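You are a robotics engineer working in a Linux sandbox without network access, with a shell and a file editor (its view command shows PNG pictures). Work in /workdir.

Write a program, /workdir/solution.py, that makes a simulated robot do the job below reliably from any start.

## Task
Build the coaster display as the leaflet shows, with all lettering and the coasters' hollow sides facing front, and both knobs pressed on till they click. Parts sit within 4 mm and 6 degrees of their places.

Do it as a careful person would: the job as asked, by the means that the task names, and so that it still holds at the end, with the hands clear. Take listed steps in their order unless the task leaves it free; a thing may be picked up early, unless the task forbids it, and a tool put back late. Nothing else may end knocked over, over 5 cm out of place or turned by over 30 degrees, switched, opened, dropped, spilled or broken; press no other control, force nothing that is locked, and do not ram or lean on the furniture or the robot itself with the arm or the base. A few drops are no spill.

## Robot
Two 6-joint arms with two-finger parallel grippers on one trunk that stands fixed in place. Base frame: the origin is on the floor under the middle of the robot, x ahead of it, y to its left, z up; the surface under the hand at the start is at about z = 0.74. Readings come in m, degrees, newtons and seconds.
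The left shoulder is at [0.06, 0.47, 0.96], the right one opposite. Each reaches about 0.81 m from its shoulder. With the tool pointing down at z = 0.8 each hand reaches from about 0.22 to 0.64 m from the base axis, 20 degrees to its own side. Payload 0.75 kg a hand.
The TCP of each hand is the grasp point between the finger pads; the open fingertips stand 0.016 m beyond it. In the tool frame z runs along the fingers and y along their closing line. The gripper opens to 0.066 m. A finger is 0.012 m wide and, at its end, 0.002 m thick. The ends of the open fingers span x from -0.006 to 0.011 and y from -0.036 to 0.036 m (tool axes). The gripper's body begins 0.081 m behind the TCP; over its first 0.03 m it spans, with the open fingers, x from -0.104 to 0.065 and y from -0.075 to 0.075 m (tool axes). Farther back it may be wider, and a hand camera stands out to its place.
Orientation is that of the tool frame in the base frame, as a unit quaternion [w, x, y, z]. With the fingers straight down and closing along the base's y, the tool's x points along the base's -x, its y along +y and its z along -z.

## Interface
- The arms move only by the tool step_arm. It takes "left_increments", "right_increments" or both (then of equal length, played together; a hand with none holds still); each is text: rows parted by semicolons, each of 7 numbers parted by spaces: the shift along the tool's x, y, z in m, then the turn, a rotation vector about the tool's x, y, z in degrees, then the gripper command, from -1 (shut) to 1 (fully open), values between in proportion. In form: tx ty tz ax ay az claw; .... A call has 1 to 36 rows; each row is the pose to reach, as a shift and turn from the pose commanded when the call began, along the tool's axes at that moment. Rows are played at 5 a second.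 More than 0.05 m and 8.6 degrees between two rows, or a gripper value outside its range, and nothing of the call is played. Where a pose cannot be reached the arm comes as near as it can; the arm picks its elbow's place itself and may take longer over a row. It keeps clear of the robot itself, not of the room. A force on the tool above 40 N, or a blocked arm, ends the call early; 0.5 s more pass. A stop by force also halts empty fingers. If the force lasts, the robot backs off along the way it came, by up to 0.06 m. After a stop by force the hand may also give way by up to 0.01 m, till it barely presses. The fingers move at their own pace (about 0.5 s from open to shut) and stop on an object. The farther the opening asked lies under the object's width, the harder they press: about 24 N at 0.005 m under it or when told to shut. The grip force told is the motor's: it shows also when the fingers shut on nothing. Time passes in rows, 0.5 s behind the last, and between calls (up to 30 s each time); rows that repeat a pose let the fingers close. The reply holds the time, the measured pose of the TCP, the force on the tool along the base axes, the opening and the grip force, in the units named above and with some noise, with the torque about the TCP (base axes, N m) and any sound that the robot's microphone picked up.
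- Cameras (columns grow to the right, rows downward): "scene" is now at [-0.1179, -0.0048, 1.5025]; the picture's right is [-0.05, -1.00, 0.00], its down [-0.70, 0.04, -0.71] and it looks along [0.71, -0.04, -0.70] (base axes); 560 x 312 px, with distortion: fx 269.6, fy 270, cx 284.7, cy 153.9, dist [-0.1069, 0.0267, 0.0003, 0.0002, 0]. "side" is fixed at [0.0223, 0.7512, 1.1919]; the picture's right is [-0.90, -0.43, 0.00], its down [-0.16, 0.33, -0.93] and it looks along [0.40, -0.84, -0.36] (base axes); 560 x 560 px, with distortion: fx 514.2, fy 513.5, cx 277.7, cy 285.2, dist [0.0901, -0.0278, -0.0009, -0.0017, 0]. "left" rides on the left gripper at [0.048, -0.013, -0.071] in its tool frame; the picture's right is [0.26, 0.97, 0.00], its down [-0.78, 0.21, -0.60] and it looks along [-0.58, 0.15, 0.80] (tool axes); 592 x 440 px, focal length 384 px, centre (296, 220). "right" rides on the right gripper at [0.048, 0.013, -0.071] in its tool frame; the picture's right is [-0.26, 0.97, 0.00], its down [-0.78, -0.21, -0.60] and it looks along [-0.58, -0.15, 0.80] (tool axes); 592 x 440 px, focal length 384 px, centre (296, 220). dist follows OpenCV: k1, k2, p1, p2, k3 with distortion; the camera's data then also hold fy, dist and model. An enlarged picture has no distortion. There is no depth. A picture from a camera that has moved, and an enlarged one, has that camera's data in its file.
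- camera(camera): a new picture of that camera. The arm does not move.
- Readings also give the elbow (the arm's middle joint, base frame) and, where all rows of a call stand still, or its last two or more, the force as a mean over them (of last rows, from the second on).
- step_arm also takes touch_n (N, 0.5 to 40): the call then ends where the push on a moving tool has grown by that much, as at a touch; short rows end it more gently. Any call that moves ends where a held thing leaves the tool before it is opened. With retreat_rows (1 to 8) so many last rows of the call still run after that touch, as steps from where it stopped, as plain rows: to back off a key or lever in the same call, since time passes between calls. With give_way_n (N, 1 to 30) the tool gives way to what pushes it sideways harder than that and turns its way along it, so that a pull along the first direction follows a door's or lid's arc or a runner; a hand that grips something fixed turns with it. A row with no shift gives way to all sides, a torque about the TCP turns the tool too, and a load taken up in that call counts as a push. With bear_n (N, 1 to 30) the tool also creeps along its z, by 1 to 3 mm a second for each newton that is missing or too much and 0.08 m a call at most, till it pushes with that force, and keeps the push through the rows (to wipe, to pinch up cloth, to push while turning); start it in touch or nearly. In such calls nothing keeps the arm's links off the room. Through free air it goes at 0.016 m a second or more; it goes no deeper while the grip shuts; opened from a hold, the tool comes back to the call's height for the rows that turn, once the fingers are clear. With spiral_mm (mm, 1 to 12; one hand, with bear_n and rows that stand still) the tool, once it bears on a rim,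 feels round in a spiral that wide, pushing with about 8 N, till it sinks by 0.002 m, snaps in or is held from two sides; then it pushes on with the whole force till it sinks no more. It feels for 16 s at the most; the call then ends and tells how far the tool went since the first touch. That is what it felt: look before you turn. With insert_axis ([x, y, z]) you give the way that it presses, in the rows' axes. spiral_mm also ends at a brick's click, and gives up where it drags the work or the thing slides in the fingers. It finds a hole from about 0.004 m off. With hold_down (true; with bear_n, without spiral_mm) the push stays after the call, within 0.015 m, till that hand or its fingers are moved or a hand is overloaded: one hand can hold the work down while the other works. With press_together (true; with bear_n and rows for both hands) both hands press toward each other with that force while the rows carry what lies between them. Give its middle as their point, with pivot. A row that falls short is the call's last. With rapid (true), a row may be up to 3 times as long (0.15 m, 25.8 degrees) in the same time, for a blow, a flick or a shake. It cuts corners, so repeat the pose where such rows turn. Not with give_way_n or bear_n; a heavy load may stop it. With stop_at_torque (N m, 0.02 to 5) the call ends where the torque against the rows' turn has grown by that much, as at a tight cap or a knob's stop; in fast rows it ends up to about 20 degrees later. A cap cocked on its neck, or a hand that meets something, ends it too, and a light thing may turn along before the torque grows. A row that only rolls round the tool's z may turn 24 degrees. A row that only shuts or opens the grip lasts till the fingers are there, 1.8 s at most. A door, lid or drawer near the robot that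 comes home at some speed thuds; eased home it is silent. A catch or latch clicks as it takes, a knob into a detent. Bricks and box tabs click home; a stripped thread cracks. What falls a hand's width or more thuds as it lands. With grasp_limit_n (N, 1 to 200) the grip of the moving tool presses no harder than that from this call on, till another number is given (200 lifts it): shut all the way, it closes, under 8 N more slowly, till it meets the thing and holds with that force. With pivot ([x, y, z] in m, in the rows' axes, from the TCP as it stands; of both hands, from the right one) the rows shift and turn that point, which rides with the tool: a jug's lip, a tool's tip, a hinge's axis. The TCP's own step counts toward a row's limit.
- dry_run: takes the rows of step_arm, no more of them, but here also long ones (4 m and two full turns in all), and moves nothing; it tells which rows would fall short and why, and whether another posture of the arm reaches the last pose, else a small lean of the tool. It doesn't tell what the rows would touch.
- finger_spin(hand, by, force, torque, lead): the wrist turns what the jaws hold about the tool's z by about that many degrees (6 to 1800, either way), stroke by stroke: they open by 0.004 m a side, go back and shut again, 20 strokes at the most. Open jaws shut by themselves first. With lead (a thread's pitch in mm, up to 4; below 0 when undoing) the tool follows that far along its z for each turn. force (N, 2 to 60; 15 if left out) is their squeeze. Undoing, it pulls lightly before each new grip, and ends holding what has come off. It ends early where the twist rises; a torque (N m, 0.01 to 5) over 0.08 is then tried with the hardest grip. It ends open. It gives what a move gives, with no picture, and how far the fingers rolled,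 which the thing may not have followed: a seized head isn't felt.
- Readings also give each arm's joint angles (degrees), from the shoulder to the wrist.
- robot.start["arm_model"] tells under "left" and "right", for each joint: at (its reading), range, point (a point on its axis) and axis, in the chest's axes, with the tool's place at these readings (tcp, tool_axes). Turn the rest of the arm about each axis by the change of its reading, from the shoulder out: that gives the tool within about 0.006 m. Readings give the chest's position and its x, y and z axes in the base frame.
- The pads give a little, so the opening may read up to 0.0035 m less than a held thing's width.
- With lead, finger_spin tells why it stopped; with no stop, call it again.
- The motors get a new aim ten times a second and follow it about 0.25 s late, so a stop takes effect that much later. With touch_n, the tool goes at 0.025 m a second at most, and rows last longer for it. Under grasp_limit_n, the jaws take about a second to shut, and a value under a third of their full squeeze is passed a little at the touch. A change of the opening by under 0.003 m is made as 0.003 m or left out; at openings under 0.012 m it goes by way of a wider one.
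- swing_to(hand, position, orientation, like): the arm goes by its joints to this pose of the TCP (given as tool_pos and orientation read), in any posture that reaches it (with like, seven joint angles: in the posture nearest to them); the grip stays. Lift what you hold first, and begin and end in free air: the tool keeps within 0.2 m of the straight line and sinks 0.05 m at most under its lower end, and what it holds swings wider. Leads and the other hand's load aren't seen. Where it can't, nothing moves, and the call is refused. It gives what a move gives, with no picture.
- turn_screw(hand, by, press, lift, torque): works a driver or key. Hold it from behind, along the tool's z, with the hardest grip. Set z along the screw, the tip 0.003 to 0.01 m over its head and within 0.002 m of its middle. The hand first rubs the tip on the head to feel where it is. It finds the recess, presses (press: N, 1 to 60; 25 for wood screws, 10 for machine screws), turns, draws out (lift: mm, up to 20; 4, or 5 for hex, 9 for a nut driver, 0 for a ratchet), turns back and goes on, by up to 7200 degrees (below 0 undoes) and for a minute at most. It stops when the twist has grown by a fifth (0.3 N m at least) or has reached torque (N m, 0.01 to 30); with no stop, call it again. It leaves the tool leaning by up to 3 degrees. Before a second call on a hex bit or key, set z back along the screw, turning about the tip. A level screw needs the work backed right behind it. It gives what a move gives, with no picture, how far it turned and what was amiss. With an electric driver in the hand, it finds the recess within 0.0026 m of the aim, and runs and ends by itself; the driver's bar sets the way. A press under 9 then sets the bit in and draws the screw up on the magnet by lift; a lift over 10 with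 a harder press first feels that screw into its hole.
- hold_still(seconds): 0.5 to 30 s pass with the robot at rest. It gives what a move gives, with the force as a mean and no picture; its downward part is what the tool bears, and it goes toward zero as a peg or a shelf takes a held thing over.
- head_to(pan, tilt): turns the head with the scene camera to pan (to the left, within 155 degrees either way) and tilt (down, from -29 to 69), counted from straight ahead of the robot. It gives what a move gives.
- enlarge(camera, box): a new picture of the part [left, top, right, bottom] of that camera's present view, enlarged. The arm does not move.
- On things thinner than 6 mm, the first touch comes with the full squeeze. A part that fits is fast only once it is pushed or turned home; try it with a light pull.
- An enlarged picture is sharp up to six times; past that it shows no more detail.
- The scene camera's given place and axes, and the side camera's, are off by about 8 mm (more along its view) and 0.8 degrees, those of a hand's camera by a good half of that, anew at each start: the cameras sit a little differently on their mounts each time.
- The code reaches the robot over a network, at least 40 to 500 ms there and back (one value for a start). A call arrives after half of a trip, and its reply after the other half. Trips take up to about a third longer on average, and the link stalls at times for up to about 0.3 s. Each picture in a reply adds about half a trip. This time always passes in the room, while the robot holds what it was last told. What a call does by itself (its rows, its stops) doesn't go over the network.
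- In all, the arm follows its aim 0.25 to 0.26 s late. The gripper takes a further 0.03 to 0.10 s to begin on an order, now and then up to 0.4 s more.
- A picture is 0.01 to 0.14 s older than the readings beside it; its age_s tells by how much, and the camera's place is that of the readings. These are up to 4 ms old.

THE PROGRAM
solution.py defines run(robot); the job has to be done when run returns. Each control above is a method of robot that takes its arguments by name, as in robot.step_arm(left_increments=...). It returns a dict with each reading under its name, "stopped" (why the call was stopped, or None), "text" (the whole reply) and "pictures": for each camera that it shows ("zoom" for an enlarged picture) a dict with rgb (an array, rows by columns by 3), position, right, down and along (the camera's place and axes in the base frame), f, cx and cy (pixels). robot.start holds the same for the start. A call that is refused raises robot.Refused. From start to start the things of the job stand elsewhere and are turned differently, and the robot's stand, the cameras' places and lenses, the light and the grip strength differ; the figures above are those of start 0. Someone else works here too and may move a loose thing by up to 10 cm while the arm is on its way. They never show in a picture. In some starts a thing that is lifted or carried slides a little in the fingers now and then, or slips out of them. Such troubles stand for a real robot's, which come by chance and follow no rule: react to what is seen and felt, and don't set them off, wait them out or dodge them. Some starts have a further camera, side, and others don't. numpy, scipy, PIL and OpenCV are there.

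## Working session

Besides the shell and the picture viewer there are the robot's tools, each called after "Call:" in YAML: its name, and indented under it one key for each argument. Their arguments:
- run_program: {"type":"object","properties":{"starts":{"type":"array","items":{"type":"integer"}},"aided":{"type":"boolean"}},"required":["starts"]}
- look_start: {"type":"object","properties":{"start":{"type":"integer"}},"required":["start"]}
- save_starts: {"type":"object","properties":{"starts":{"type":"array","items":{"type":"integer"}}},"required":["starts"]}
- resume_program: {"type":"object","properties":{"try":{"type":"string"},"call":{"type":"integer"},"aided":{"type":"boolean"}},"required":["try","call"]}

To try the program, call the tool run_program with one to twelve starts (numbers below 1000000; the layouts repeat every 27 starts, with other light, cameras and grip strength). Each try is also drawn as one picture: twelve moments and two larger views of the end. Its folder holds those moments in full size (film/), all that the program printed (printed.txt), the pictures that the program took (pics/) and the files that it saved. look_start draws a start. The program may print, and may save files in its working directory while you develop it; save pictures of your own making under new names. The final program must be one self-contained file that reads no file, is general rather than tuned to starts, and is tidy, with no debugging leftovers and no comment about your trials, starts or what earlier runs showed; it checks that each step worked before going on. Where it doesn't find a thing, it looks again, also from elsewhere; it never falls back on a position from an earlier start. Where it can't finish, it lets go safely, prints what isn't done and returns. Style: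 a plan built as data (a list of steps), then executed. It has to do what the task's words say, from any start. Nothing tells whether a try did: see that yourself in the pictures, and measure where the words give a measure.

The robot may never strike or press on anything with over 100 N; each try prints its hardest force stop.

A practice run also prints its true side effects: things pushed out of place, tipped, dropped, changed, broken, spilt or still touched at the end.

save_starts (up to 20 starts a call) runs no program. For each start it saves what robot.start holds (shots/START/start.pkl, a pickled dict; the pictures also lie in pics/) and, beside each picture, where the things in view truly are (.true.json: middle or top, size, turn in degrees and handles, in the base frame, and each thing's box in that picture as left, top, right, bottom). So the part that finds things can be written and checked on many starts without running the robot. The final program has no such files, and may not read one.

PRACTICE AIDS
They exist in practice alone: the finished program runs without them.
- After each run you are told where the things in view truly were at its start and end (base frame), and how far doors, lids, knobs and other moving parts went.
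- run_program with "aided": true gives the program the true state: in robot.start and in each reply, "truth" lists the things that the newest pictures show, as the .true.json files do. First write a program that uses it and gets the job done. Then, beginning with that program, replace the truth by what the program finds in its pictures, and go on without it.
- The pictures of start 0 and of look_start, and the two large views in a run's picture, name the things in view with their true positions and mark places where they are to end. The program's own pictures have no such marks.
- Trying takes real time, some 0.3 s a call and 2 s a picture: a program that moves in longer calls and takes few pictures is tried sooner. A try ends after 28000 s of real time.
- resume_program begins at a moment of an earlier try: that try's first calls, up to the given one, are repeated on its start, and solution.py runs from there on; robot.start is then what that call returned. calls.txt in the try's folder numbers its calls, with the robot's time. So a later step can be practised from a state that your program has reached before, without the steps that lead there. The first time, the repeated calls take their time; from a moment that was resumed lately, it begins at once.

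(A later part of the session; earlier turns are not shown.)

Call:
run_program:
  starts: [110,134,150,111,143,161]
  aided: true

```text
start 110: the program ran to its end; ended at 1710 s after 1007 calls; force stops 0; side effects: none; picture: runs/031_start110/film.png
truly, at the start (base frame, m): terrazzo display plinth middle [0.501, 0.001, 0.777], turned -89.0 degrees; slotted oak riser middle [0.376, -0.001, 0.771], turned -89.0 degrees; purple display coaster middle [0.394, -0.321, 0.8], turned -89.0 degrees; blue display coaster middle [0.556, -0.302, 0.8], turned -89.0 degrees; green display coaster middle [0.286, -0.323, 0.8], turned -89.0 degrees; yellow display coaster middle [0.448, -0.304, 0.8], turned -89.0 degrees; orange display coaster middle [0.34, -0.306, 0.8], turned -89.0 degrees; red display coaster middle [0.502, -0.319, 0.8], turned -89.0 degrees; sign post middle [0.525, 0.341, 0.852], turned -89.0 degrees; sign post middle [0.526, 0.271, 0.852], turned -89.0 degrees; header sign middle [0.296, -0.002, 0.769], turned -89.0 degrees; black price tile middle [0.346, 0.303, 0.774], turned -89.0 degrees; white price tile middle [0.286, 0.302, 0.774], turned -89.0 degrees; post knob middle [0.435, 0.34, 0.762], turned -89.0 degrees; post knob middle [0.418, 0.241, 0.762], turned -166.0 degrees; coaster display work board middle [0.416, -0.001, 0.753], turned -89.0 degrees
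truly, at the end (base frame, m): terrazzo display plinth middle [0.376, 0.002, 0.777], turned -88.0 degrees; slotted oak riser middle [0.413, 0.003, 0.813], turned -88.0 degrees; purple display coaster middle [0.41, 0.111, 0.868], turned -88.0 degrees; blue display coaster middle [0.414, 0.001, 0.868], turned 92.0 degrees; green display coaster middle [0.417, -0.101, 0.868], turned -88.0 degrees; yellow display coaster middle [0.36, 0.104, 0.823], turned -88.0 degrees; orange display coaster middle [0.365, -0.001, 0.823], turned -88.0 degrees; red display coaster middle [0.578, -0.314, 0.768], turned -64.0 degrees; sign post middle [0.406, 0.183, 0.871], turned -77.0 degrees; sign post middle [0.421, -0.177, 0.871], turned -165.0 degrees; header sign middle [0.435, -0.505, 0.76], turned 1.0 degrees; black price tile middle [0.346, 0.254, 0.781], turned 88.0 degrees; white price tile middle [0.309, 0.312, 0.768], turned -66.0 degrees; post knob middle [0.434, 0.34, 0.762], turned -89.0 degrees; post knob middle [0.417, 0.241, 0.762], turned -166.0 degrees
Trouble: TEST drop of post 1 10/28. 285 | Trouble: TEST drop of white tile 5/25. 443 | Trouble: the white tile is nowhere to be seen. 484 | Trouble: the white tile is nowhere to be seen. 521 | Trouble: GAVE UP ['white tile'] 534 | Trouble: TEST drop of black tile 9/33. 552 | Trouble: the black tile is nowhere to be seen. 593 | Trouble: the black tile is nowhere to be seen. 630 | Trouble: GAVE UP ['black tile'] 643 | Trouble: TEST drop of blue coaster 7/18. 705 | Trouble: TEST drop of red coaster 4/34. 949 | Trouble: no hand can move the red coaster. 978 | Trouble: no hand can move the red coaster. 993 | Trouble: GAVE UP ['red coaster'] 1007 | UNDONE mount ('white tile',)

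start 134: the program ran to its end; ended at 1494 s after 941 calls; force stops 0; side effects: none; picture: runs/031_start134/film.png
truly, at the start (base frame, m): terrazzo display plinth middle [0.574, -0.045, 0.777], turned 88.0 degrees; slotted oak riser middle [0.462, -0.131, 0.771], turned 93.0 degrees; purple display coaster middle [0.488, -0.376, 0.8], turned -89.0 degrees; blue display coaster middle [0.65, -0.356, 0.8], turned -89.0 degrees; green display coaster middle [0.38, -0.378, 0.8], turned -89.0 degrees; yellow display coaster middle [0.542, -0.358, 0.8], turned -89.0 degrees; orange display coaster middle [0.434, -0.361, 0.8], turned -89.0 degrees; red display coaster middle [0.596, -0.373, 0.8], turned -89.0 degrees; sign post middle [0.613, 0.288, 0.852], turned -89.0 degrees; sign post middle [0.615, 0.218, 0.852], turned -89.0 degrees; header sign middle [0.387, -0.058, 0.769], turned -89.0 degrees; black price tile middle [0.434, 0.248, 0.774], turned -89.0 degrees; white price tile middle [0.374, 0.247, 0.774], turned -89.0 degrees; post knob middle [0.531, 0.333, 0.762], turned 139.0 degrees; post knob middle [0.533, 0.226, 0.762], turned -35.0 degrees; coaster display work board middle [0.507, -0.055, 0.753], turned -89.0 degrees
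truly, at the end (base frame, m): terrazzo display plinth middle [0.412, -0.025, 0.777], turned 92.0 degrees; slotted oak riser middle [0.375, -0.026, 0.813], turned 92.0 degrees; purple display coaster middle [0.379, -0.13, 0.868], turned 92.0 degrees; blue display coaster middle [0.643, -0.211, 0.754], turned -21.0 degrees; green display coaster middle [0.371, 0.083, 0.868], turned 92.0 degrees; yellow display coaster middle [0.541, -0.358, 0.8], turned -89.0 degrees; orange display coaster middle [0.482, -0.357, 0.772], turned -78.0 degrees; red display coaster middle [0.42, 0.08, 0.823], turned 92.0 degrees; sign post middle [0.368, 0.154, 0.871], turned -119.0 degrees; sign post middle [0.381, -0.206, 0.871], turned 14.0 degrees; header sign middle [0.531, -0.56, 0.76], turned -179.0 degrees; black price tile middle [0.462, -0.076, 0.8], turned 92.0 degrees; white price tile middle [0.409, 0.252, 0.786], turned -120.0 degrees; post knob middle [0.53, 0.333, 0.762], turned 139.0 degrees; post knob middle [0.532, 0.226, 0.762], turned -35.0 degrees
Trouble: TEST drop of post 1 9/27. 292 | Trouble: TEST drop of black tile 4/44. 426 | Trouble: TEST drop of white tile 7/42. 563 | Trouble: the white tile is nowhere to be seen. 605 | Trouble: the white tile is nowhere to be seen. 643 | Trouble: GAVE UP ['white tile'] 656 | Trouble: TEST drop of blue coaster 8/35. 717 | Trouble: no hand can move the blue coaster. 746 | Trouble: no hand can move the blue coaster. 761 | Trouble: GAVE UP ['blue coaster'] 775 | Trouble: TEST drop of orange coaster 0/43. 880 | Trouble: no hand can move the orange coaster. 910 | Trouble: no hand can move the orange coaster. 926 | Trouble: GAVE UP ['orange coaster'] 941 | UNDONE mount ('white tile',)

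start 150: the program ran to its end; ended at 2346 s after 1381 calls; force stops 0; side effects: none; picture: runs/031_start150/film.png
truly, at the start (base frame, m): terrazzo display plinth middle [0.49, -0.026, 0.777], turned -89.0 degrees; slotted oak riser middle [0.365, -0.028, 0.771], turned -89.0 degrees; purple display coaster middle [0.383, -0.348, 0.8], turned -89.0 degrees; blue display coaster middle [0.545, -0.329, 0.8], turned -89.0 degrees; green display coaster middle [0.275, -0.35, 0.8], turned -89.0 degrees; yellow display coaster middle [0.437, -0.331, 0.8], turned -89.0 degrees; orange display coaster middle [0.329, -0.333, 0.8], turned -89.0 degrees; red display coaster middle [0.491, -0.346, 0.8], turned -89.0 degrees; sign post middle [0.515, 0.314, 0.852], turned -89.0 degrees; sign post middle [0.516, 0.244, 0.852], turned -89.0 degrees; header sign middle [0.285, -0.029, 0.769], turned -89.0 degrees; black price tile middle [0.336, 0.277, 0.774], turned -89.0 degrees; white price tile middle [0.276, 0.276, 0.774], turned -89.0 degrees; post knob middle [0.412, 0.288, 0.762], turned -62.0 degrees; post knob middle [0.426, 0.243, 0.762], turned -89.0 degrees; coaster display work board middle [0.405, -0.027, 0.753], turned -89.0 degrees
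truly, at the end (base frame, m): terrazzo display plinth middle [0.36, -0.009, 0.777], turned -84.0 degrees; slotted oak riser middle [0.396, -0.005, 0.813], turned 96.0 degrees; purple display coaster middle [0.385, 0.103, 0.868], turned -84.0 degrees; blue display coaster middle [0.396, -0.008, 0.868], turned -84.0 degrees; green display coaster middle [0.407, -0.11, 0.868], turned -84.0 degrees; yellow display coaster middle [0.336, 0.092, 0.823], turned -84.0 degrees; orange display coaster middle [0.348, -0.008, 0.823], turned -84.0 degrees; red display coaster middle [0.467, -0.438, 0.76], turned -75.0 degrees; sign post middle [0.376, 0.173, 0.871], turned 55.0 degrees; sign post middle [0.416, -0.184, 0.871], turned -142.0 degrees; header sign middle [0.397, -0.006, 0.943], turned -84.0 degrees; black price tile middle [0.306, 0.037, 0.8], turned -84.0 degrees; white price tile middle [0.318, -0.067, 0.8], turned -83.0 degrees; post knob middle [0.376, 0.173, 0.977], turned -108.0 degrees; post knob middle [0.277, 0.328, 0.762], turned -114.0 degrees
Trouble: TEST drop of post 2 3/49. 330 | Trouble: TEST drop of white tile 7/25. 548 | Trouble: TEST drop of black tile 10/38. 662 | Trouble: the black tile is nowhere to be seen. 703 | Trouble: TEST drop of green coaster 5/27. 873 | Trouble: TEST drop of red coaster 10/35. 1046 | Trouble: no hand can move the red coaster. 1076 | Trouble: no hand can move the red coaster. 1091 | Trouble: GAVE UP ['red coaster'] 1105 | Trouble: TEST drop of knob 1 8/68. 1176 | Trouble: the knob 1 is not where it was. 1207 | Trouble: no hand can move the knob 1. 1225 | Trouble: GAVE UP ['knob 1'] 1238 | Trouble: TEST drop of knob 2 8/54. 1259 | Trouble: the purple coaster is not in its place. 1337 | Trouble: the purple coaster is not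 in its place. 1353 | Trouble: the purple coaster is not in its place. 1369 | Trouble: GAVE UP [] 1381 | UNDONE mount ('red coaster',)

start 111: the program ran to its end; ended at 605 s after 352 calls; force stops 0; side effects: none; picture: runs/031_start111/film.png
truly, at the start (base frame, m): terrazzo display plinth middle [0.546, 0.003, 0.777], turned -89.0 degrees; slotted oak riser middle [0.421, 0.001, 0.771], turned -89.0 degrees; purple display coaster middle [0.44, -0.319, 0.8], turned -89.0 degrees; blue display coaster middle [0.601, -0.3, 0.8], turned -89.0 degrees; green display coaster middle [0.332, -0.321, 0.8], turned -89.0 degrees; yellow display coaster middle [0.493, -0.302, 0.8], turned -89.0 degrees; orange display coaster middle [0.385, -0.304, 0.8], turned -89.0 degrees; red display coaster middle [0.548, -0.317, 0.8], turned -89.0 degrees; sign post middle [0.57, 0.344, 0.852], turned -89.0 degrees; sign post middle [0.571, 0.274, 0.852], turned -89.0 degrees; header sign middle [0.341, -0.001, 0.769], turned -89.0 degrees; black price tile middle [0.39, 0.305, 0.774], turned -89.0 degrees; white price tile middle [0.33, 0.304, 0.774], turned -89.0 degrees; post knob middle [0.481, 0.317, 0.762], turned 106.0 degrees; post knob middle [0.481, 0.272, 0.762], turned -89.0 degrees; coaster display work board middle [0.461, 0.002, 0.753], turned -89.0 degrees
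truly, at the end (base frame, m): terrazzo display plinth middle [0.378, -0.008, 0.777], turned -90.0 degrees; slotted oak riser middle [0.416, -0.008, 0.813], turned -90.0 degrees; purple display coaster middle [0.439, -0.319, 0.8], turned -89.0 degrees; blue display coaster middle [0.601, -0.3, 0.8], turned -89.0 degrees; green display coaster middle [0.331, -0.321, 0.8], turned -89.0 degrees; yellow display coaster middle [0.493, -0.302, 0.8], turned -89.0 degrees; orange display coaster middle [0.385, -0.304, 0.8], turned -89.0 degrees; red display coaster middle [0.547, -0.317, 0.8], turned -89.0 degrees; sign post middle [0.569, 0.344, 0.852], turned -89.0 degrees; sign post middle [0.511, -0.017, 0.757], turned -142.0 degrees; header sign middle [0.462, 0.445, 0.76], turned -179.0 degrees; black price tile middle [0.389, 0.305, 0.774], turned -89.0 degrees; white price tile middle [0.329, 0.304, 0.774], turned -89.0 degrees; post knob middle [0.48, 0.317, 0.762], turned 106.0 degrees; post knob middle [0.48, 0.272, 0.762], turned -89.0 degrees
Trouble: TEST drop of post 1 9/27. 294 | Trouble: no hand can move the post 1. 323 | Trouble: no hand can move the post 1. 338 | Trouble: GAVE UP ['post 1'] 352 | UNDONE mount ('post 1',)

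start 143: the program ran to its end; ended at 623 s after 354 calls; force stops 0; side effects: none; picture: runs/031_start143/film.png
truly, at the start (base frame, m): terrazzo display plinth middle [0.553, -0.011, 0.777], turned -91.0 degrees; slotted oak riser middle [0.393, 0.047, 0.771], turned -91.0 degrees; purple display coaster middle [0.433, -0.328, 0.8], turned -91.0 degrees; blue display coaster middle [0.595, -0.316, 0.8], turned -91.0 degrees; green display coaster middle [0.325, -0.326, 0.8], turned -91.0 degrees; yellow display coaster middle [0.487, -0.314, 0.8], turned -91.0 degrees; orange display coaster middle [0.379, -0.311, 0.8], turned -91.0 degrees; red display coaster middle [0.541, -0.331, 0.8], turned -91.0 degrees; sign post middle [0.591, 0.328, 0.852], turned -91.0 degrees; sign post middle [0.59, 0.258, 0.852], turned -91.0 degrees; header sign middle [0.348, -0.006, 0.769], turned -91.0 degrees; black price tile middle [0.411, 0.298, 0.774], turned -91.0 degrees; white price tile middle [0.351, 0.299, 0.774], turned -91.0 degrees; post knob middle [0.522, 0.375, 0.762], turned 97.0 degrees; post knob middle [0.516, 0.258, 0.762], turned -80.0 degrees; coaster display work board middle [0.468, -0.009, 0.753], turned -91.0 degrees
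truly, at the end (base frame, m): terrazzo display plinth middle [0.376, 0.003, 0.777], turned -88.0 degrees; slotted oak riser middle [0.413, 0.004, 0.813], turned -88.0 degrees; purple display coaster middle [0.432, -0.328, 0.8], turned -91.0 degrees; blue display coaster middle [0.594, -0.316, 0.8], turned -91.0 degrees; green display coaster middle [0.324, -0.325, 0.8], turned -91.0 degrees; yellow display coaster middle [0.486, -0.314, 0.8], turned -91.0 degrees; orange display coaster middle [0.378, -0.311, 0.8], turned -91.0 degrees; red display coaster middle [0.54, -0.331, 0.8], turned -91.0 degrees; sign post middle [0.59, 0.328, 0.852], turned -91.0 degrees; sign post middle [0.74, 0.276, 0.748], turned 167.0 degrees; header sign middle [0.465, -0.514, 0.76], turned -1.0 degrees; black price tile middle [0.409, 0.298, 0.774], turned -91.0 degrees; white price tile middle [0.35, 0.299, 0.774], turned -91.0 degrees; post knob middle [0.52, 0.375, 0.762], turned 97.0 degrees; post knob middle [0.515, 0.258, 0.762], turned -80.0 degrees
Trouble: TEST drop of post 1 5/57. 297 | Trouble: no hand can move the post 1. 325 | Trouble: no hand can move the post 1. 340 | Trouble: GAVE UP ['post 1'] 354 | UNDONE mount ('post 1',)

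start 161: the program ran to its end; ended at 1757 s after 939 calls; force stops 0; side effects: none; picture: runs/031_start161/film.png
truly, at the start (base frame, m): terrazzo display plinth middle [0.574, -0.045, 0.777], turned 88.0 degrees; slotted oak riser middle [0.462, -0.131, 0.771], turned 93.0 degrees; purple display coaster middle [0.488, -0.376, 0.8], turned -89.0 degrees; blue display coaster middle [0.65, -0.356, 0.8], turned -89.0 degrees; green display coaster middle [0.38, -0.378, 0.8], turned -89.0 degrees; yellow display coaster middle [0.542, -0.358, 0.8], turned -89.0 degrees; orange display coaster middle [0.434, -0.361, 0.8], turned -89.0 degrees; red display coaster middle [0.596, -0.373, 0.8], turned -89.0 degrees; sign post middle [0.613, 0.288, 0.852], turned -89.0 degrees; sign post middle [0.615, 0.218, 0.852], turned -89.0 degrees; header sign middle [0.387, -0.058, 0.769], turned -89.0 degrees; black price tile middle [0.434, 0.248, 0.774], turned -89.0 degrees; white price tile middle [0.374, 0.247, 0.774], turned -89.0 degrees; post knob middle [0.531, 0.333, 0.762], turned 139.0 degrees; post knob middle [0.533, 0.226, 0.762], turned -35.0 degrees; coaster display work board middle [0.507, -0.055, 0.753], turned -89.0 degrees
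truly, at the end (base frame, m): terrazzo display plinth middle [0.413, -0.025, 0.777], turned 91.0 degrees; slotted oak riser middle [0.376, -0.025, 0.813], turned 91.0 degrees; purple display coaster middle [0.488, -0.38, 0.772], turned -74.0 degrees; blue display coaster middle [0.376, -0.023, 0.868], turned 91.0 degrees; green display coaster middle [0.374, 0.083, 0.868], turned 91.0 degrees; yellow display coaster middle [0.54, -0.358, 0.8], turned -88.0 degrees; orange display coaster middle [0.433, -0.361, 0.8], turned -89.0 degrees; red display coaster middle [0.595, -0.373, 0.8], turned -89.0 degrees; sign post middle [0.372, 0.154, 0.871], turned -169.0 degrees; sign post middle [0.379, -0.205, 0.871], turned -31.0 degrees; header sign middle [0.531, -0.561, 0.76], turned -178.0 degrees; black price tile middle [0.439, 0.19, 0.772], turned 92.0 degrees; white price tile middle [0.386, 0.247, 0.786], turned -102.0 degrees; post knob middle [0.53, 0.333, 0.762], turned 139.0 degrees; post knob middle [0.532, 0.226, 0.762], turned -35.0 degrees
Trouble: TEST drop of post 1 8/27. 289 | Trouble: the post 2 slipped out of the fingers. 484 | Trouble: TEST drop of black tile 10/44. 576 | Trouble: the black tile is nowhere to be seen. 618 | Trouble: the black tile is nowhere to be seen. 654 | Trouble: GAVE UP ['black tile'] 667 | Trouble: TEST drop of white tile 3/42. 685 | Trouble: the white tile is nowhere to be seen. 726 | Trouble: the white tile is nowhere to be seen. 763 | Trouble: GAVE UP ['white tile'] 776 | Trouble: TEST drop of purple coaster 9/55. 880 | Trouble: no hand can move the purple coaster. 910 | Trouble: no hand can move the purple coaster. 925 | Trouble: GAVE UP ['purple coaster'] 939 | UNDONE mount ('black tile',)
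```

```bash
cd /workdir; for d in runs/031_*; do for f in $d/find*.pkl; do cp $f dev/finds/$(basename $d)_$(basename $f | sed s/find//); done; done; for s in 110 134 161 150; do echo == $s; grep -E '^Trouble|found|truth [0-9]' runs/031_start$s/log.txt | cut -c1-170 | head -40; done
```

```text
== 110
Trouble: TEST drop of post 1 10/28. 285
   found 357.5865 410 0.0 [558.12 206.68 758.35  90.74  28.28  22.49]
   truth 1 no board [([0.524, 0.341, 0.852], -89.0, 0), ([0.622, 0.124, 0.752], 32.0, 94)]
Trouble: TEST drop of white tile 5/25. 443
   found 43.145668 162 -2.454627546222664 [294.31 434.42 720.5   49.1   43.05 -75.89]
   truth 2 no board [([0.311, 0.312, 0.768], -63.0, 90)]
   found 55.10443 152 -3.341530906960087 [589.31 198.81 765.21 -83.46  45.44  44.34]
   truth 3 no board [([0.311, 0.312, 0.768], -63.0, 90)]
Trouble: the white tile is nowhere to be seen. 484
   found 44.747963 163 -2.477309565092623 [293.99 434.79 721.36  48.19  45.41 -77.04]
   truth 4 no board [([0.311, 0.312, 0.768], -63.0, 90)]
   found 22.392588 93 0.0 [581.33 216.86 740.66  23.02 -40.97  10.17]
   truth 5 no board [([0.311, 0.312, 0.768], -63.0, 90)]
Trouble: the white tile is nowhere to be seen. 521
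Trouble: GAVE UP ['white tile'] 534
Trouble: TEST drop of black tile 9/33. 552
   found 132.4479 200 0.0 [336.49 235.98 796.22  11.82 166.14  48.76]
   truth 6 no board [([0.347, 0.254, 0.781], 87.0, 138)]
   found 76.70738 142 0.0 [357.73 230.29 749.87 -47.95 -47.76 -24.75]
   truth 7 no board [([0.347, 0.254, 0.781], 87.0, 138)]
Trouble: the black tile is nowhere to be seen. 593
   found 140.25958 209 0.0 [336.51 235.83 796.58  11.33 166.4   48.54]
   truth 8 no board [([0.347, 0.254, 0.781], 87.0, 138)]
   found 135.77966 244 0.0 [348.44 266.78 775.76  54.51 -52.06  15.38]
   truth 9 no board [([0.347, 0.254, 0.781], 87.0, 138)]
Trouble: the black tile is nowhere to be seen. 630
Trouble: GAVE UP ['black tile'] 643
Trouble: TEST drop of blue coaster 7/18. 705
   found 337.07678 367 0.0 [512.63 -91.55 798.92   0.    -0.41   1.29]
   truth 10 no board [([0.521, -0.088, 0.799], 91.0, 90)]
Trouble: TEST drop of red coaster 4/34. 949
   found 368.6706 371 0.0 [ 570.13 -318.01  766.69   -0.63  -61.32    0.44]
   truth 11 no board [([0.578, -0.314, 0.768], -64.0, 28)]
Trouble: no hand can move the red coaster. 978
Trouble: no hand can move the red coaster. 993
Trouble: GAVE UP ['red coaster'] 1007
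== 134
Trouble: TEST drop of post 1 9/27. 292
   found 467.0302 539 0.0 [560.68  77.67 756.63  88.7  -19.3  -23.11]
   truth 1 no board [([0.612, 0.288, 0.852], -89.0, 0), ([0.532, -0.006, 0.757], -27.0, 90)]
Trouble: TEST drop of black tile 4/44. 426
   found 118.84314 148 1.6330287731037214 [417.69 242.48 752.83   0.13  -0.23   1.1 ]
   truth 2 no board [([0.433, 0.249, 0.774], -89.0, 0)]
Trouble: TEST drop of white tile 7/42. 563
   found 67.837975 202 -1.5810709670432976 [291.33 437.71 737.18   2.42  19.01  -0.21]
   truth 3 no board [([0.409, 0.252, 0.786], -120.0, 0)]
   found 12.929756 114 -0.8723587743097003 [358.33 239.56 753.91  -0.03   6.07   1.56]
   truth 4 no board [([0.409, 0.252, 0.786], -120.0, 0)]
Trouble: the white tile is nowhere to be seen. 605
   found 44.178047 166 -2.9754364811624776 [392.18 379.77 720.84  56.39  43.85 -67.65]
   truth 5 no board [([0.409, 0.252, 0.786], -120.0, 0)]
   found 12.158294 114 -0.4087121683113363 [358.31 240.25 753.89  -0.07   6.07   1.56]
   truth 6 no board [([0.409, 0.252, 0.786], -120.0, 0)]
Trouble: the white tile is nowhere to be seen. 643
Trouble: GAVE UP ['white tile'] 656
Trouble: TEST drop of blue coaster 8/35. 717
   found 322.70062 345 0.0 [ 624.34 -217.74  753.29    2.99  -89.24    2.98]
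   truth 7 no board [([0.643, -0.211, 0.754], -21.0, 0)]
Trouble: no hand can move the blue coaster. 746
Trouble: no hand can move the blue coaster. 761
Trouble: GAVE UP ['blue coaster'] 775
Trouble: TEST drop of orange coaster 0/43. 880
   found 304.53372 404 0.0 [ 462.73 -363.99  771.82  -80.31   60.47   81.35]
   truth 8 no board [([0.482, -0.357, 0.772], -78.0, 0)]
Trouble: no hand can move the orange coaster. 910
Trouble: no hand can move the orange coaster. 926
Trouble: GAVE UP ['orange coaster'] 941
== 161
Trouble: TEST drop of post 1 8/27. 289
   found 354.73663 364 0.0 [597.82 108.35 756.68  63.45  64.58  13.7 ]
   truth 1 no board [([0.612, 0.288, 0.852], -89.0, 0), ([0.683, 0.07, 0.757], -125.0, 90)]
Trouble: the post 2 slipped out of the fingers. 484
   found 376.83063 391 0.0 [377.74 133.28 799.21 -63.15  79.96 -82.49]
   truth 2 no board [([0.478, 0.124, 0.799], -105.0, 90), ([0.379, -0.205, 0.871], -31.0, 0)]
Trouble: TEST drop of black tile 10/44. 576
   found 92.105606 181 0.0 [428.14 194.34 762.65  49.7  -49.46  80.5 ]
   truth 3 no board [([0.439, 0.189, 0.772], 92.0, 90)]
   found 121.21799 250 0.0 [431.62 192.87 770.13  44.32 -41.07  82.44]
   truth 4 no board [([0.439, 0.189, 0.772], 92.0, 90)]
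Trouble: the black tile is nowhere to be seen. 618
   found 164.56456 248 0.0 [460.09 172.16 771.74 -46.52 -81.57  47.86]
   truth 5 no board [([0.439, 0.189, 0.772], 92.0, 90)]
   found 53.432766 117 0.0 [459.18 182.87 752.9  -16.95 -74.74  40.17]
   truth 6 no board [([0.439, 0.189, 0.772], 92.0, 90)]
Trouble: the black tile is nowhere to be seen. 654
Trouble: GAVE UP ['black tile'] 667
Trouble: TEST drop of white tile 3/42. 685
   found 58.833782 158 -2.2746722447048215 [376.61 230.12 753.14   0.16   7.25   1.62]
   truth 7 no board [([0.386, 0.247, 0.786], -102.0, 0)]
   found 27.632727 82 -0.6389162196680768 [375.74 229.45 753.66   0.22   5.63   2.42]
   truth 8 no board [([0.386, 0.247, 0.786], -102.0, 0)]
Trouble: the white tile is nowhere to be seen. 726
   found 57.780865 158 -2.242493053320362 [377.21 230.22 753.26   0.26   6.55   1.99]
   truth 9 no board [([0.386, 0.247, 0.786], -102.0, 0)]
   found 26.718164 72 -0.621971393042632 [374.49 229.33 753.59   0.15   4.93   0.72]
   truth 10 no board [([0.386, 0.247, 0.786], -102.0, 0)]
Trouble: the white tile is nowhere to be seen. 763
Trouble: GAVE UP ['white tile'] 776
Trouble: TEST drop of purple coaster 9/55. 880
   found 319.27798 342 0.0 [ 476.96 -398.4   771.87   79.73  -61.59   80.04]
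   truth 11 no board [([0.488, -0.38, 0.772], -74.0, 0)]
Trouble: no hand can move the purple coaster. 910
Trouble: no hand can move the purple coaster. 925
Trouble: GAVE UP ['purple coaster'] 939
== 150
Trouble: TEST drop of post 2 3/49. 330
   found 305.91672 316 0.0 [ 470.23  298.37  793.27 -112.99   32.92  -74.78]
   truth 1 no board [([0.557, 0.331, 0.769], 98.0, 104), ([0.416, -0.184, 0.871], -142.0, 0)]
Trouble: TEST drop of white tile 7/25. 548
   found 236.37917 245 2.892857773431898 [284.42 273.09 770.73   1.27  92.09  -6.39]
   truth 2 no board [([0.3, 0.272, 0.768], -94.0, 90)]
Trouble: TEST drop of black tile 10/38. 662
   found 72.344894 115 0.0 [ 343.99  239.32  764.09   19.2  -119.79  106.04]
   truth 3 no board [([0.336, 0.215, 0.77], -100.0, 16)]
   found 42.130493 77 0.0 [477.01 402.61 738.14   0.08  -0.08 -91.08]
   truth 4 no board [([0.336, 0.215, 0.77], -100.0, 16)]
Trouble: the black tile is nowhere to be seen. 703
   found 131.17224 180 2.321758081890984 [335.39 213.34 750.99  -1.85  16.54 -11.6 ]
   truth 5 no board [([0.336, 0.215, 0.77], -100.0, 16)]
Trouble: TEST drop of green coaster 5/27. 873
   found 277.55002 291 0.0 [ 278.55 -350.94  799.83   -0.01   -0.76    0.85]
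   truth 6 no board [([0.275, -0.35, 0.8], -89.0, 90)]
Trouble: TEST drop of red coaster 10/35. 1046
   found 337.8373 397 0.0 [ 471.33 -440.85  758.02  -54.66  -56.42  -74.87]
   truth 7 no board [([0.467, -0.438, 0.76], -75.0, 18)]
Trouble: no hand can move the red coaster. 1076
Trouble: no hand can move the red coaster. 1091
Trouble: GAVE UP ['red coaster'] 1105
Trouble: TEST drop of knob 1 8/68. 1176
   found 61.819557 66 0.21060727727746592 [288.92 318.39 755.81 -32.92 -50.52 -32.71]
   truth 8 no board [([0.411, 0.288, 0.762], -62.0, 0), ([0.277, 0.328, 0.762], -114.0, 90)]
Trouble: the knob 1 is not where it was. 1207
Trouble: no hand can move the knob 1. 1225
Trouble: GAVE UP ['knob 1'] 1238
Trouble: TEST drop of knob 2 8/54. 1259
   found 96.82879 99 0.0 [444.23 199.86 748.55  -0.09  -0.    28.14]
   truth 9 no board [([0.439, 0.202, 0.762], -42.0, 0), ([0.277, 0.328, 0.762], -114.0, 90)]
Trouble: the purple coaster is not in its place. 1337
Trouble: the purple coaster is not in its place. 1353
Trouble: the purple coaster is not in its place. 1369
Trouble: GAVE UP [] 1381
```

```bash
cd /workdir; python - <<'E'
import cv2, numpy as np
fs=['runs/031_start110/find02.jpg','runs/031_start134/find03.jpg']
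ims=[cv2.imread(f) for f in fs]
cv2.imwrite('dev/a.png',np.vstack(ims))
E
```

```text
(no output)
```

View /workdir/dev/a.png

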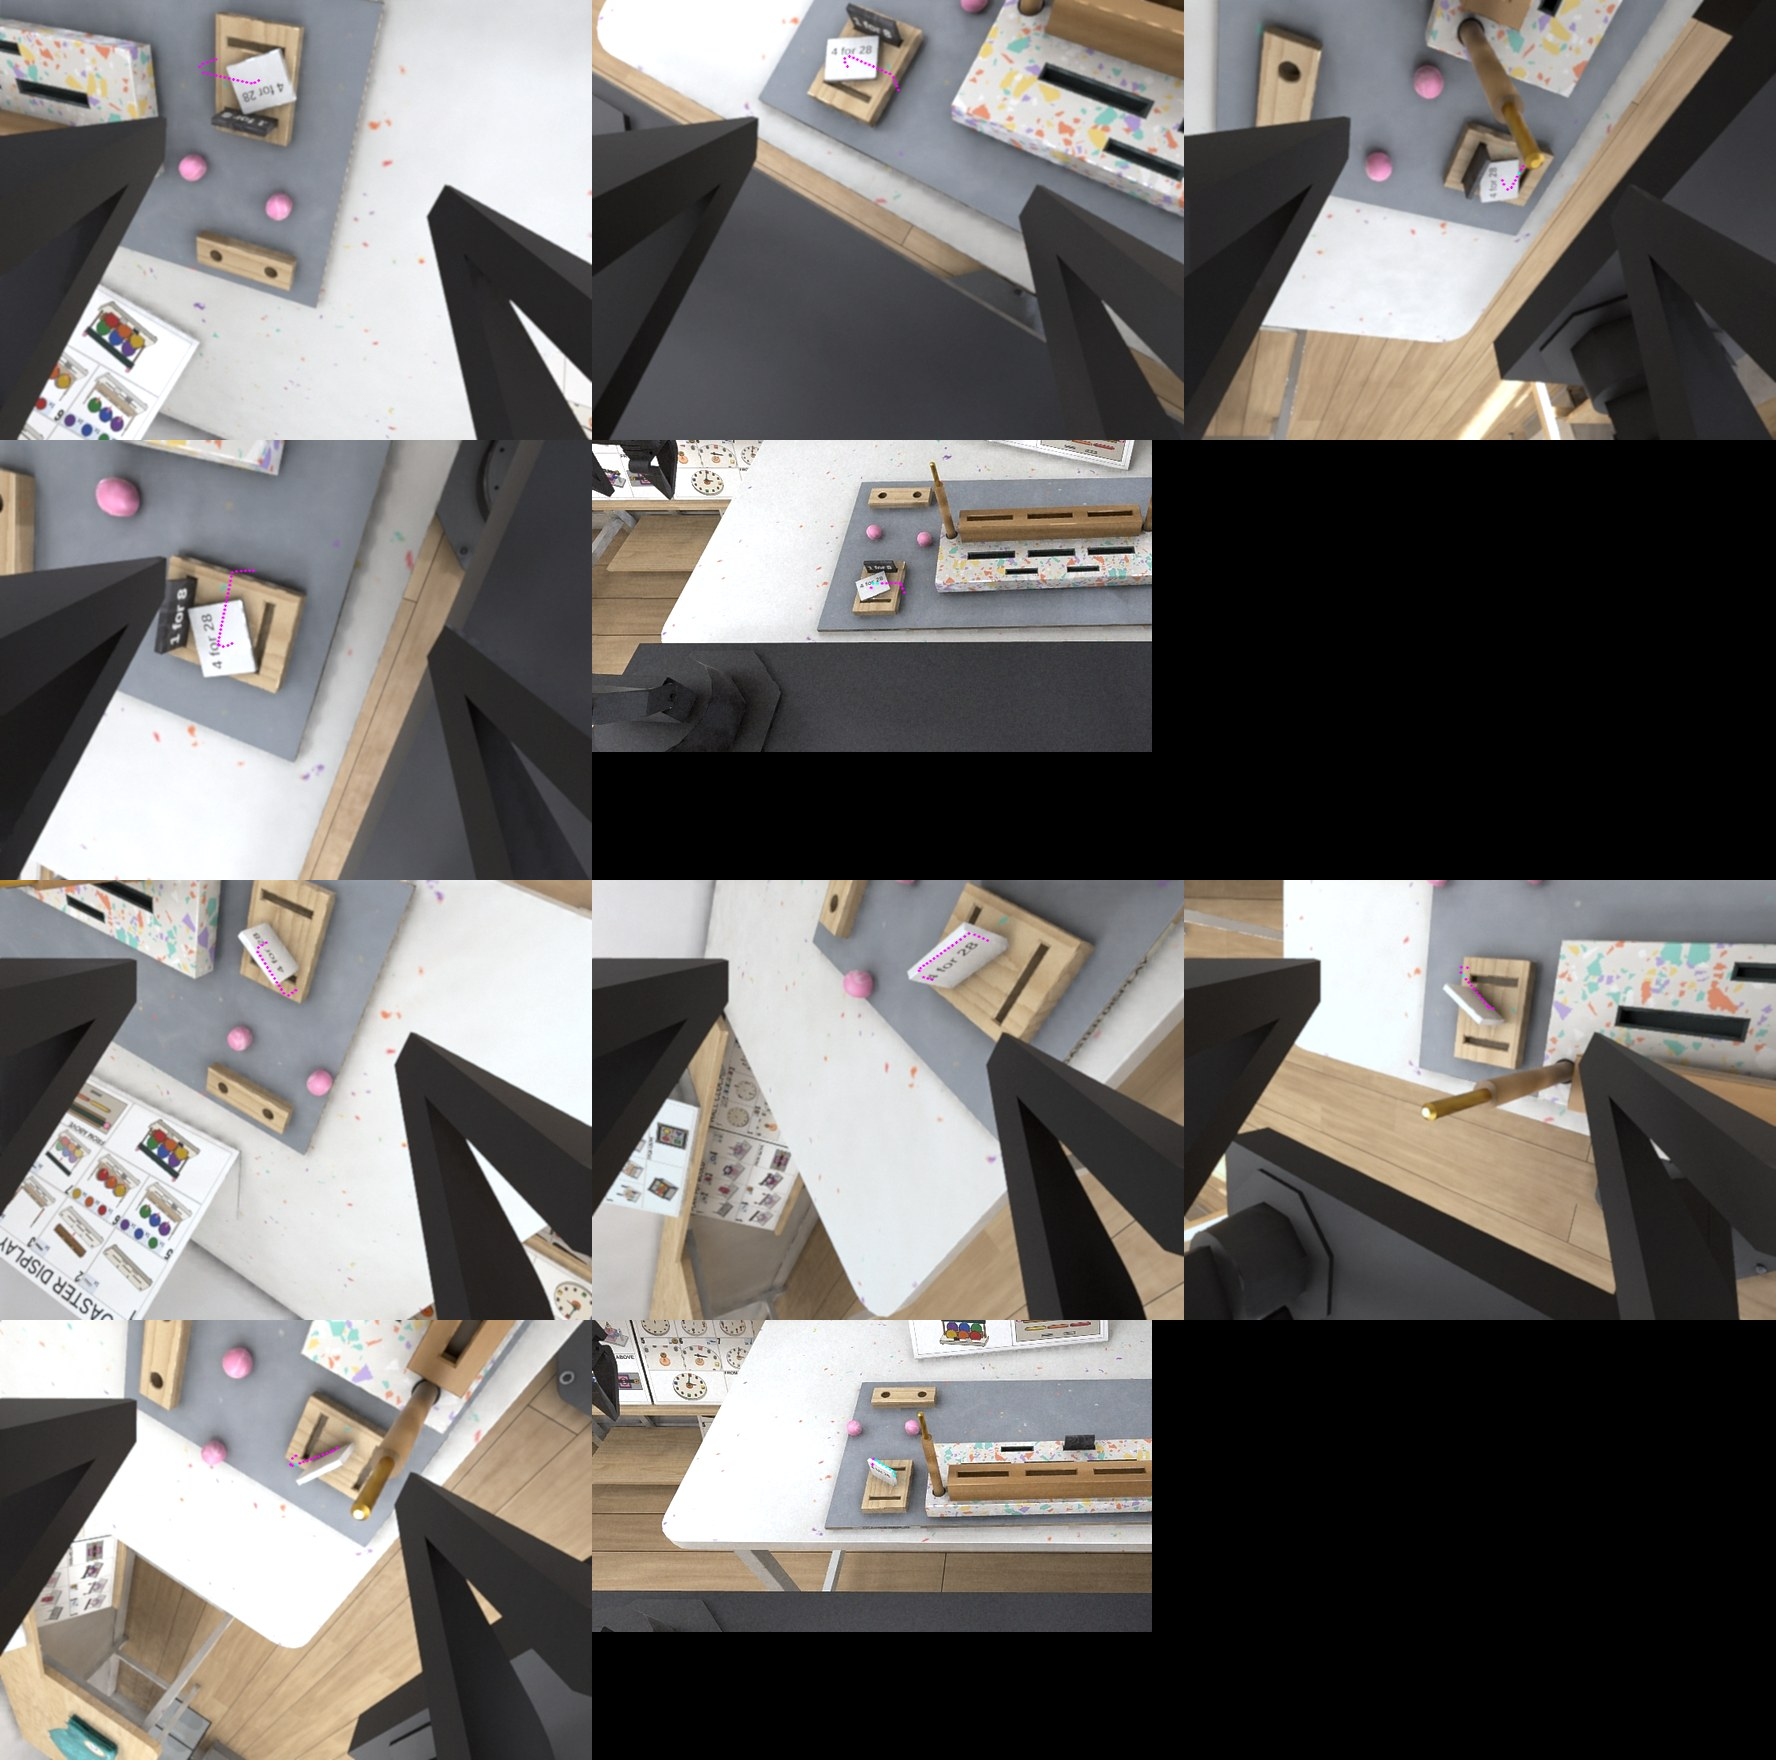

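```bash
cd /workdir; python - <<'E'
import cv2, numpy as np
fs=['runs/031_start110/find08.jpg','runs/031_start161/find05.jpg']
ims=[cv2.imread(f) for f in fs]
cv2.imwrite('dev/a.png',np.vstack(ims))
E
```

```text
(no output)
```

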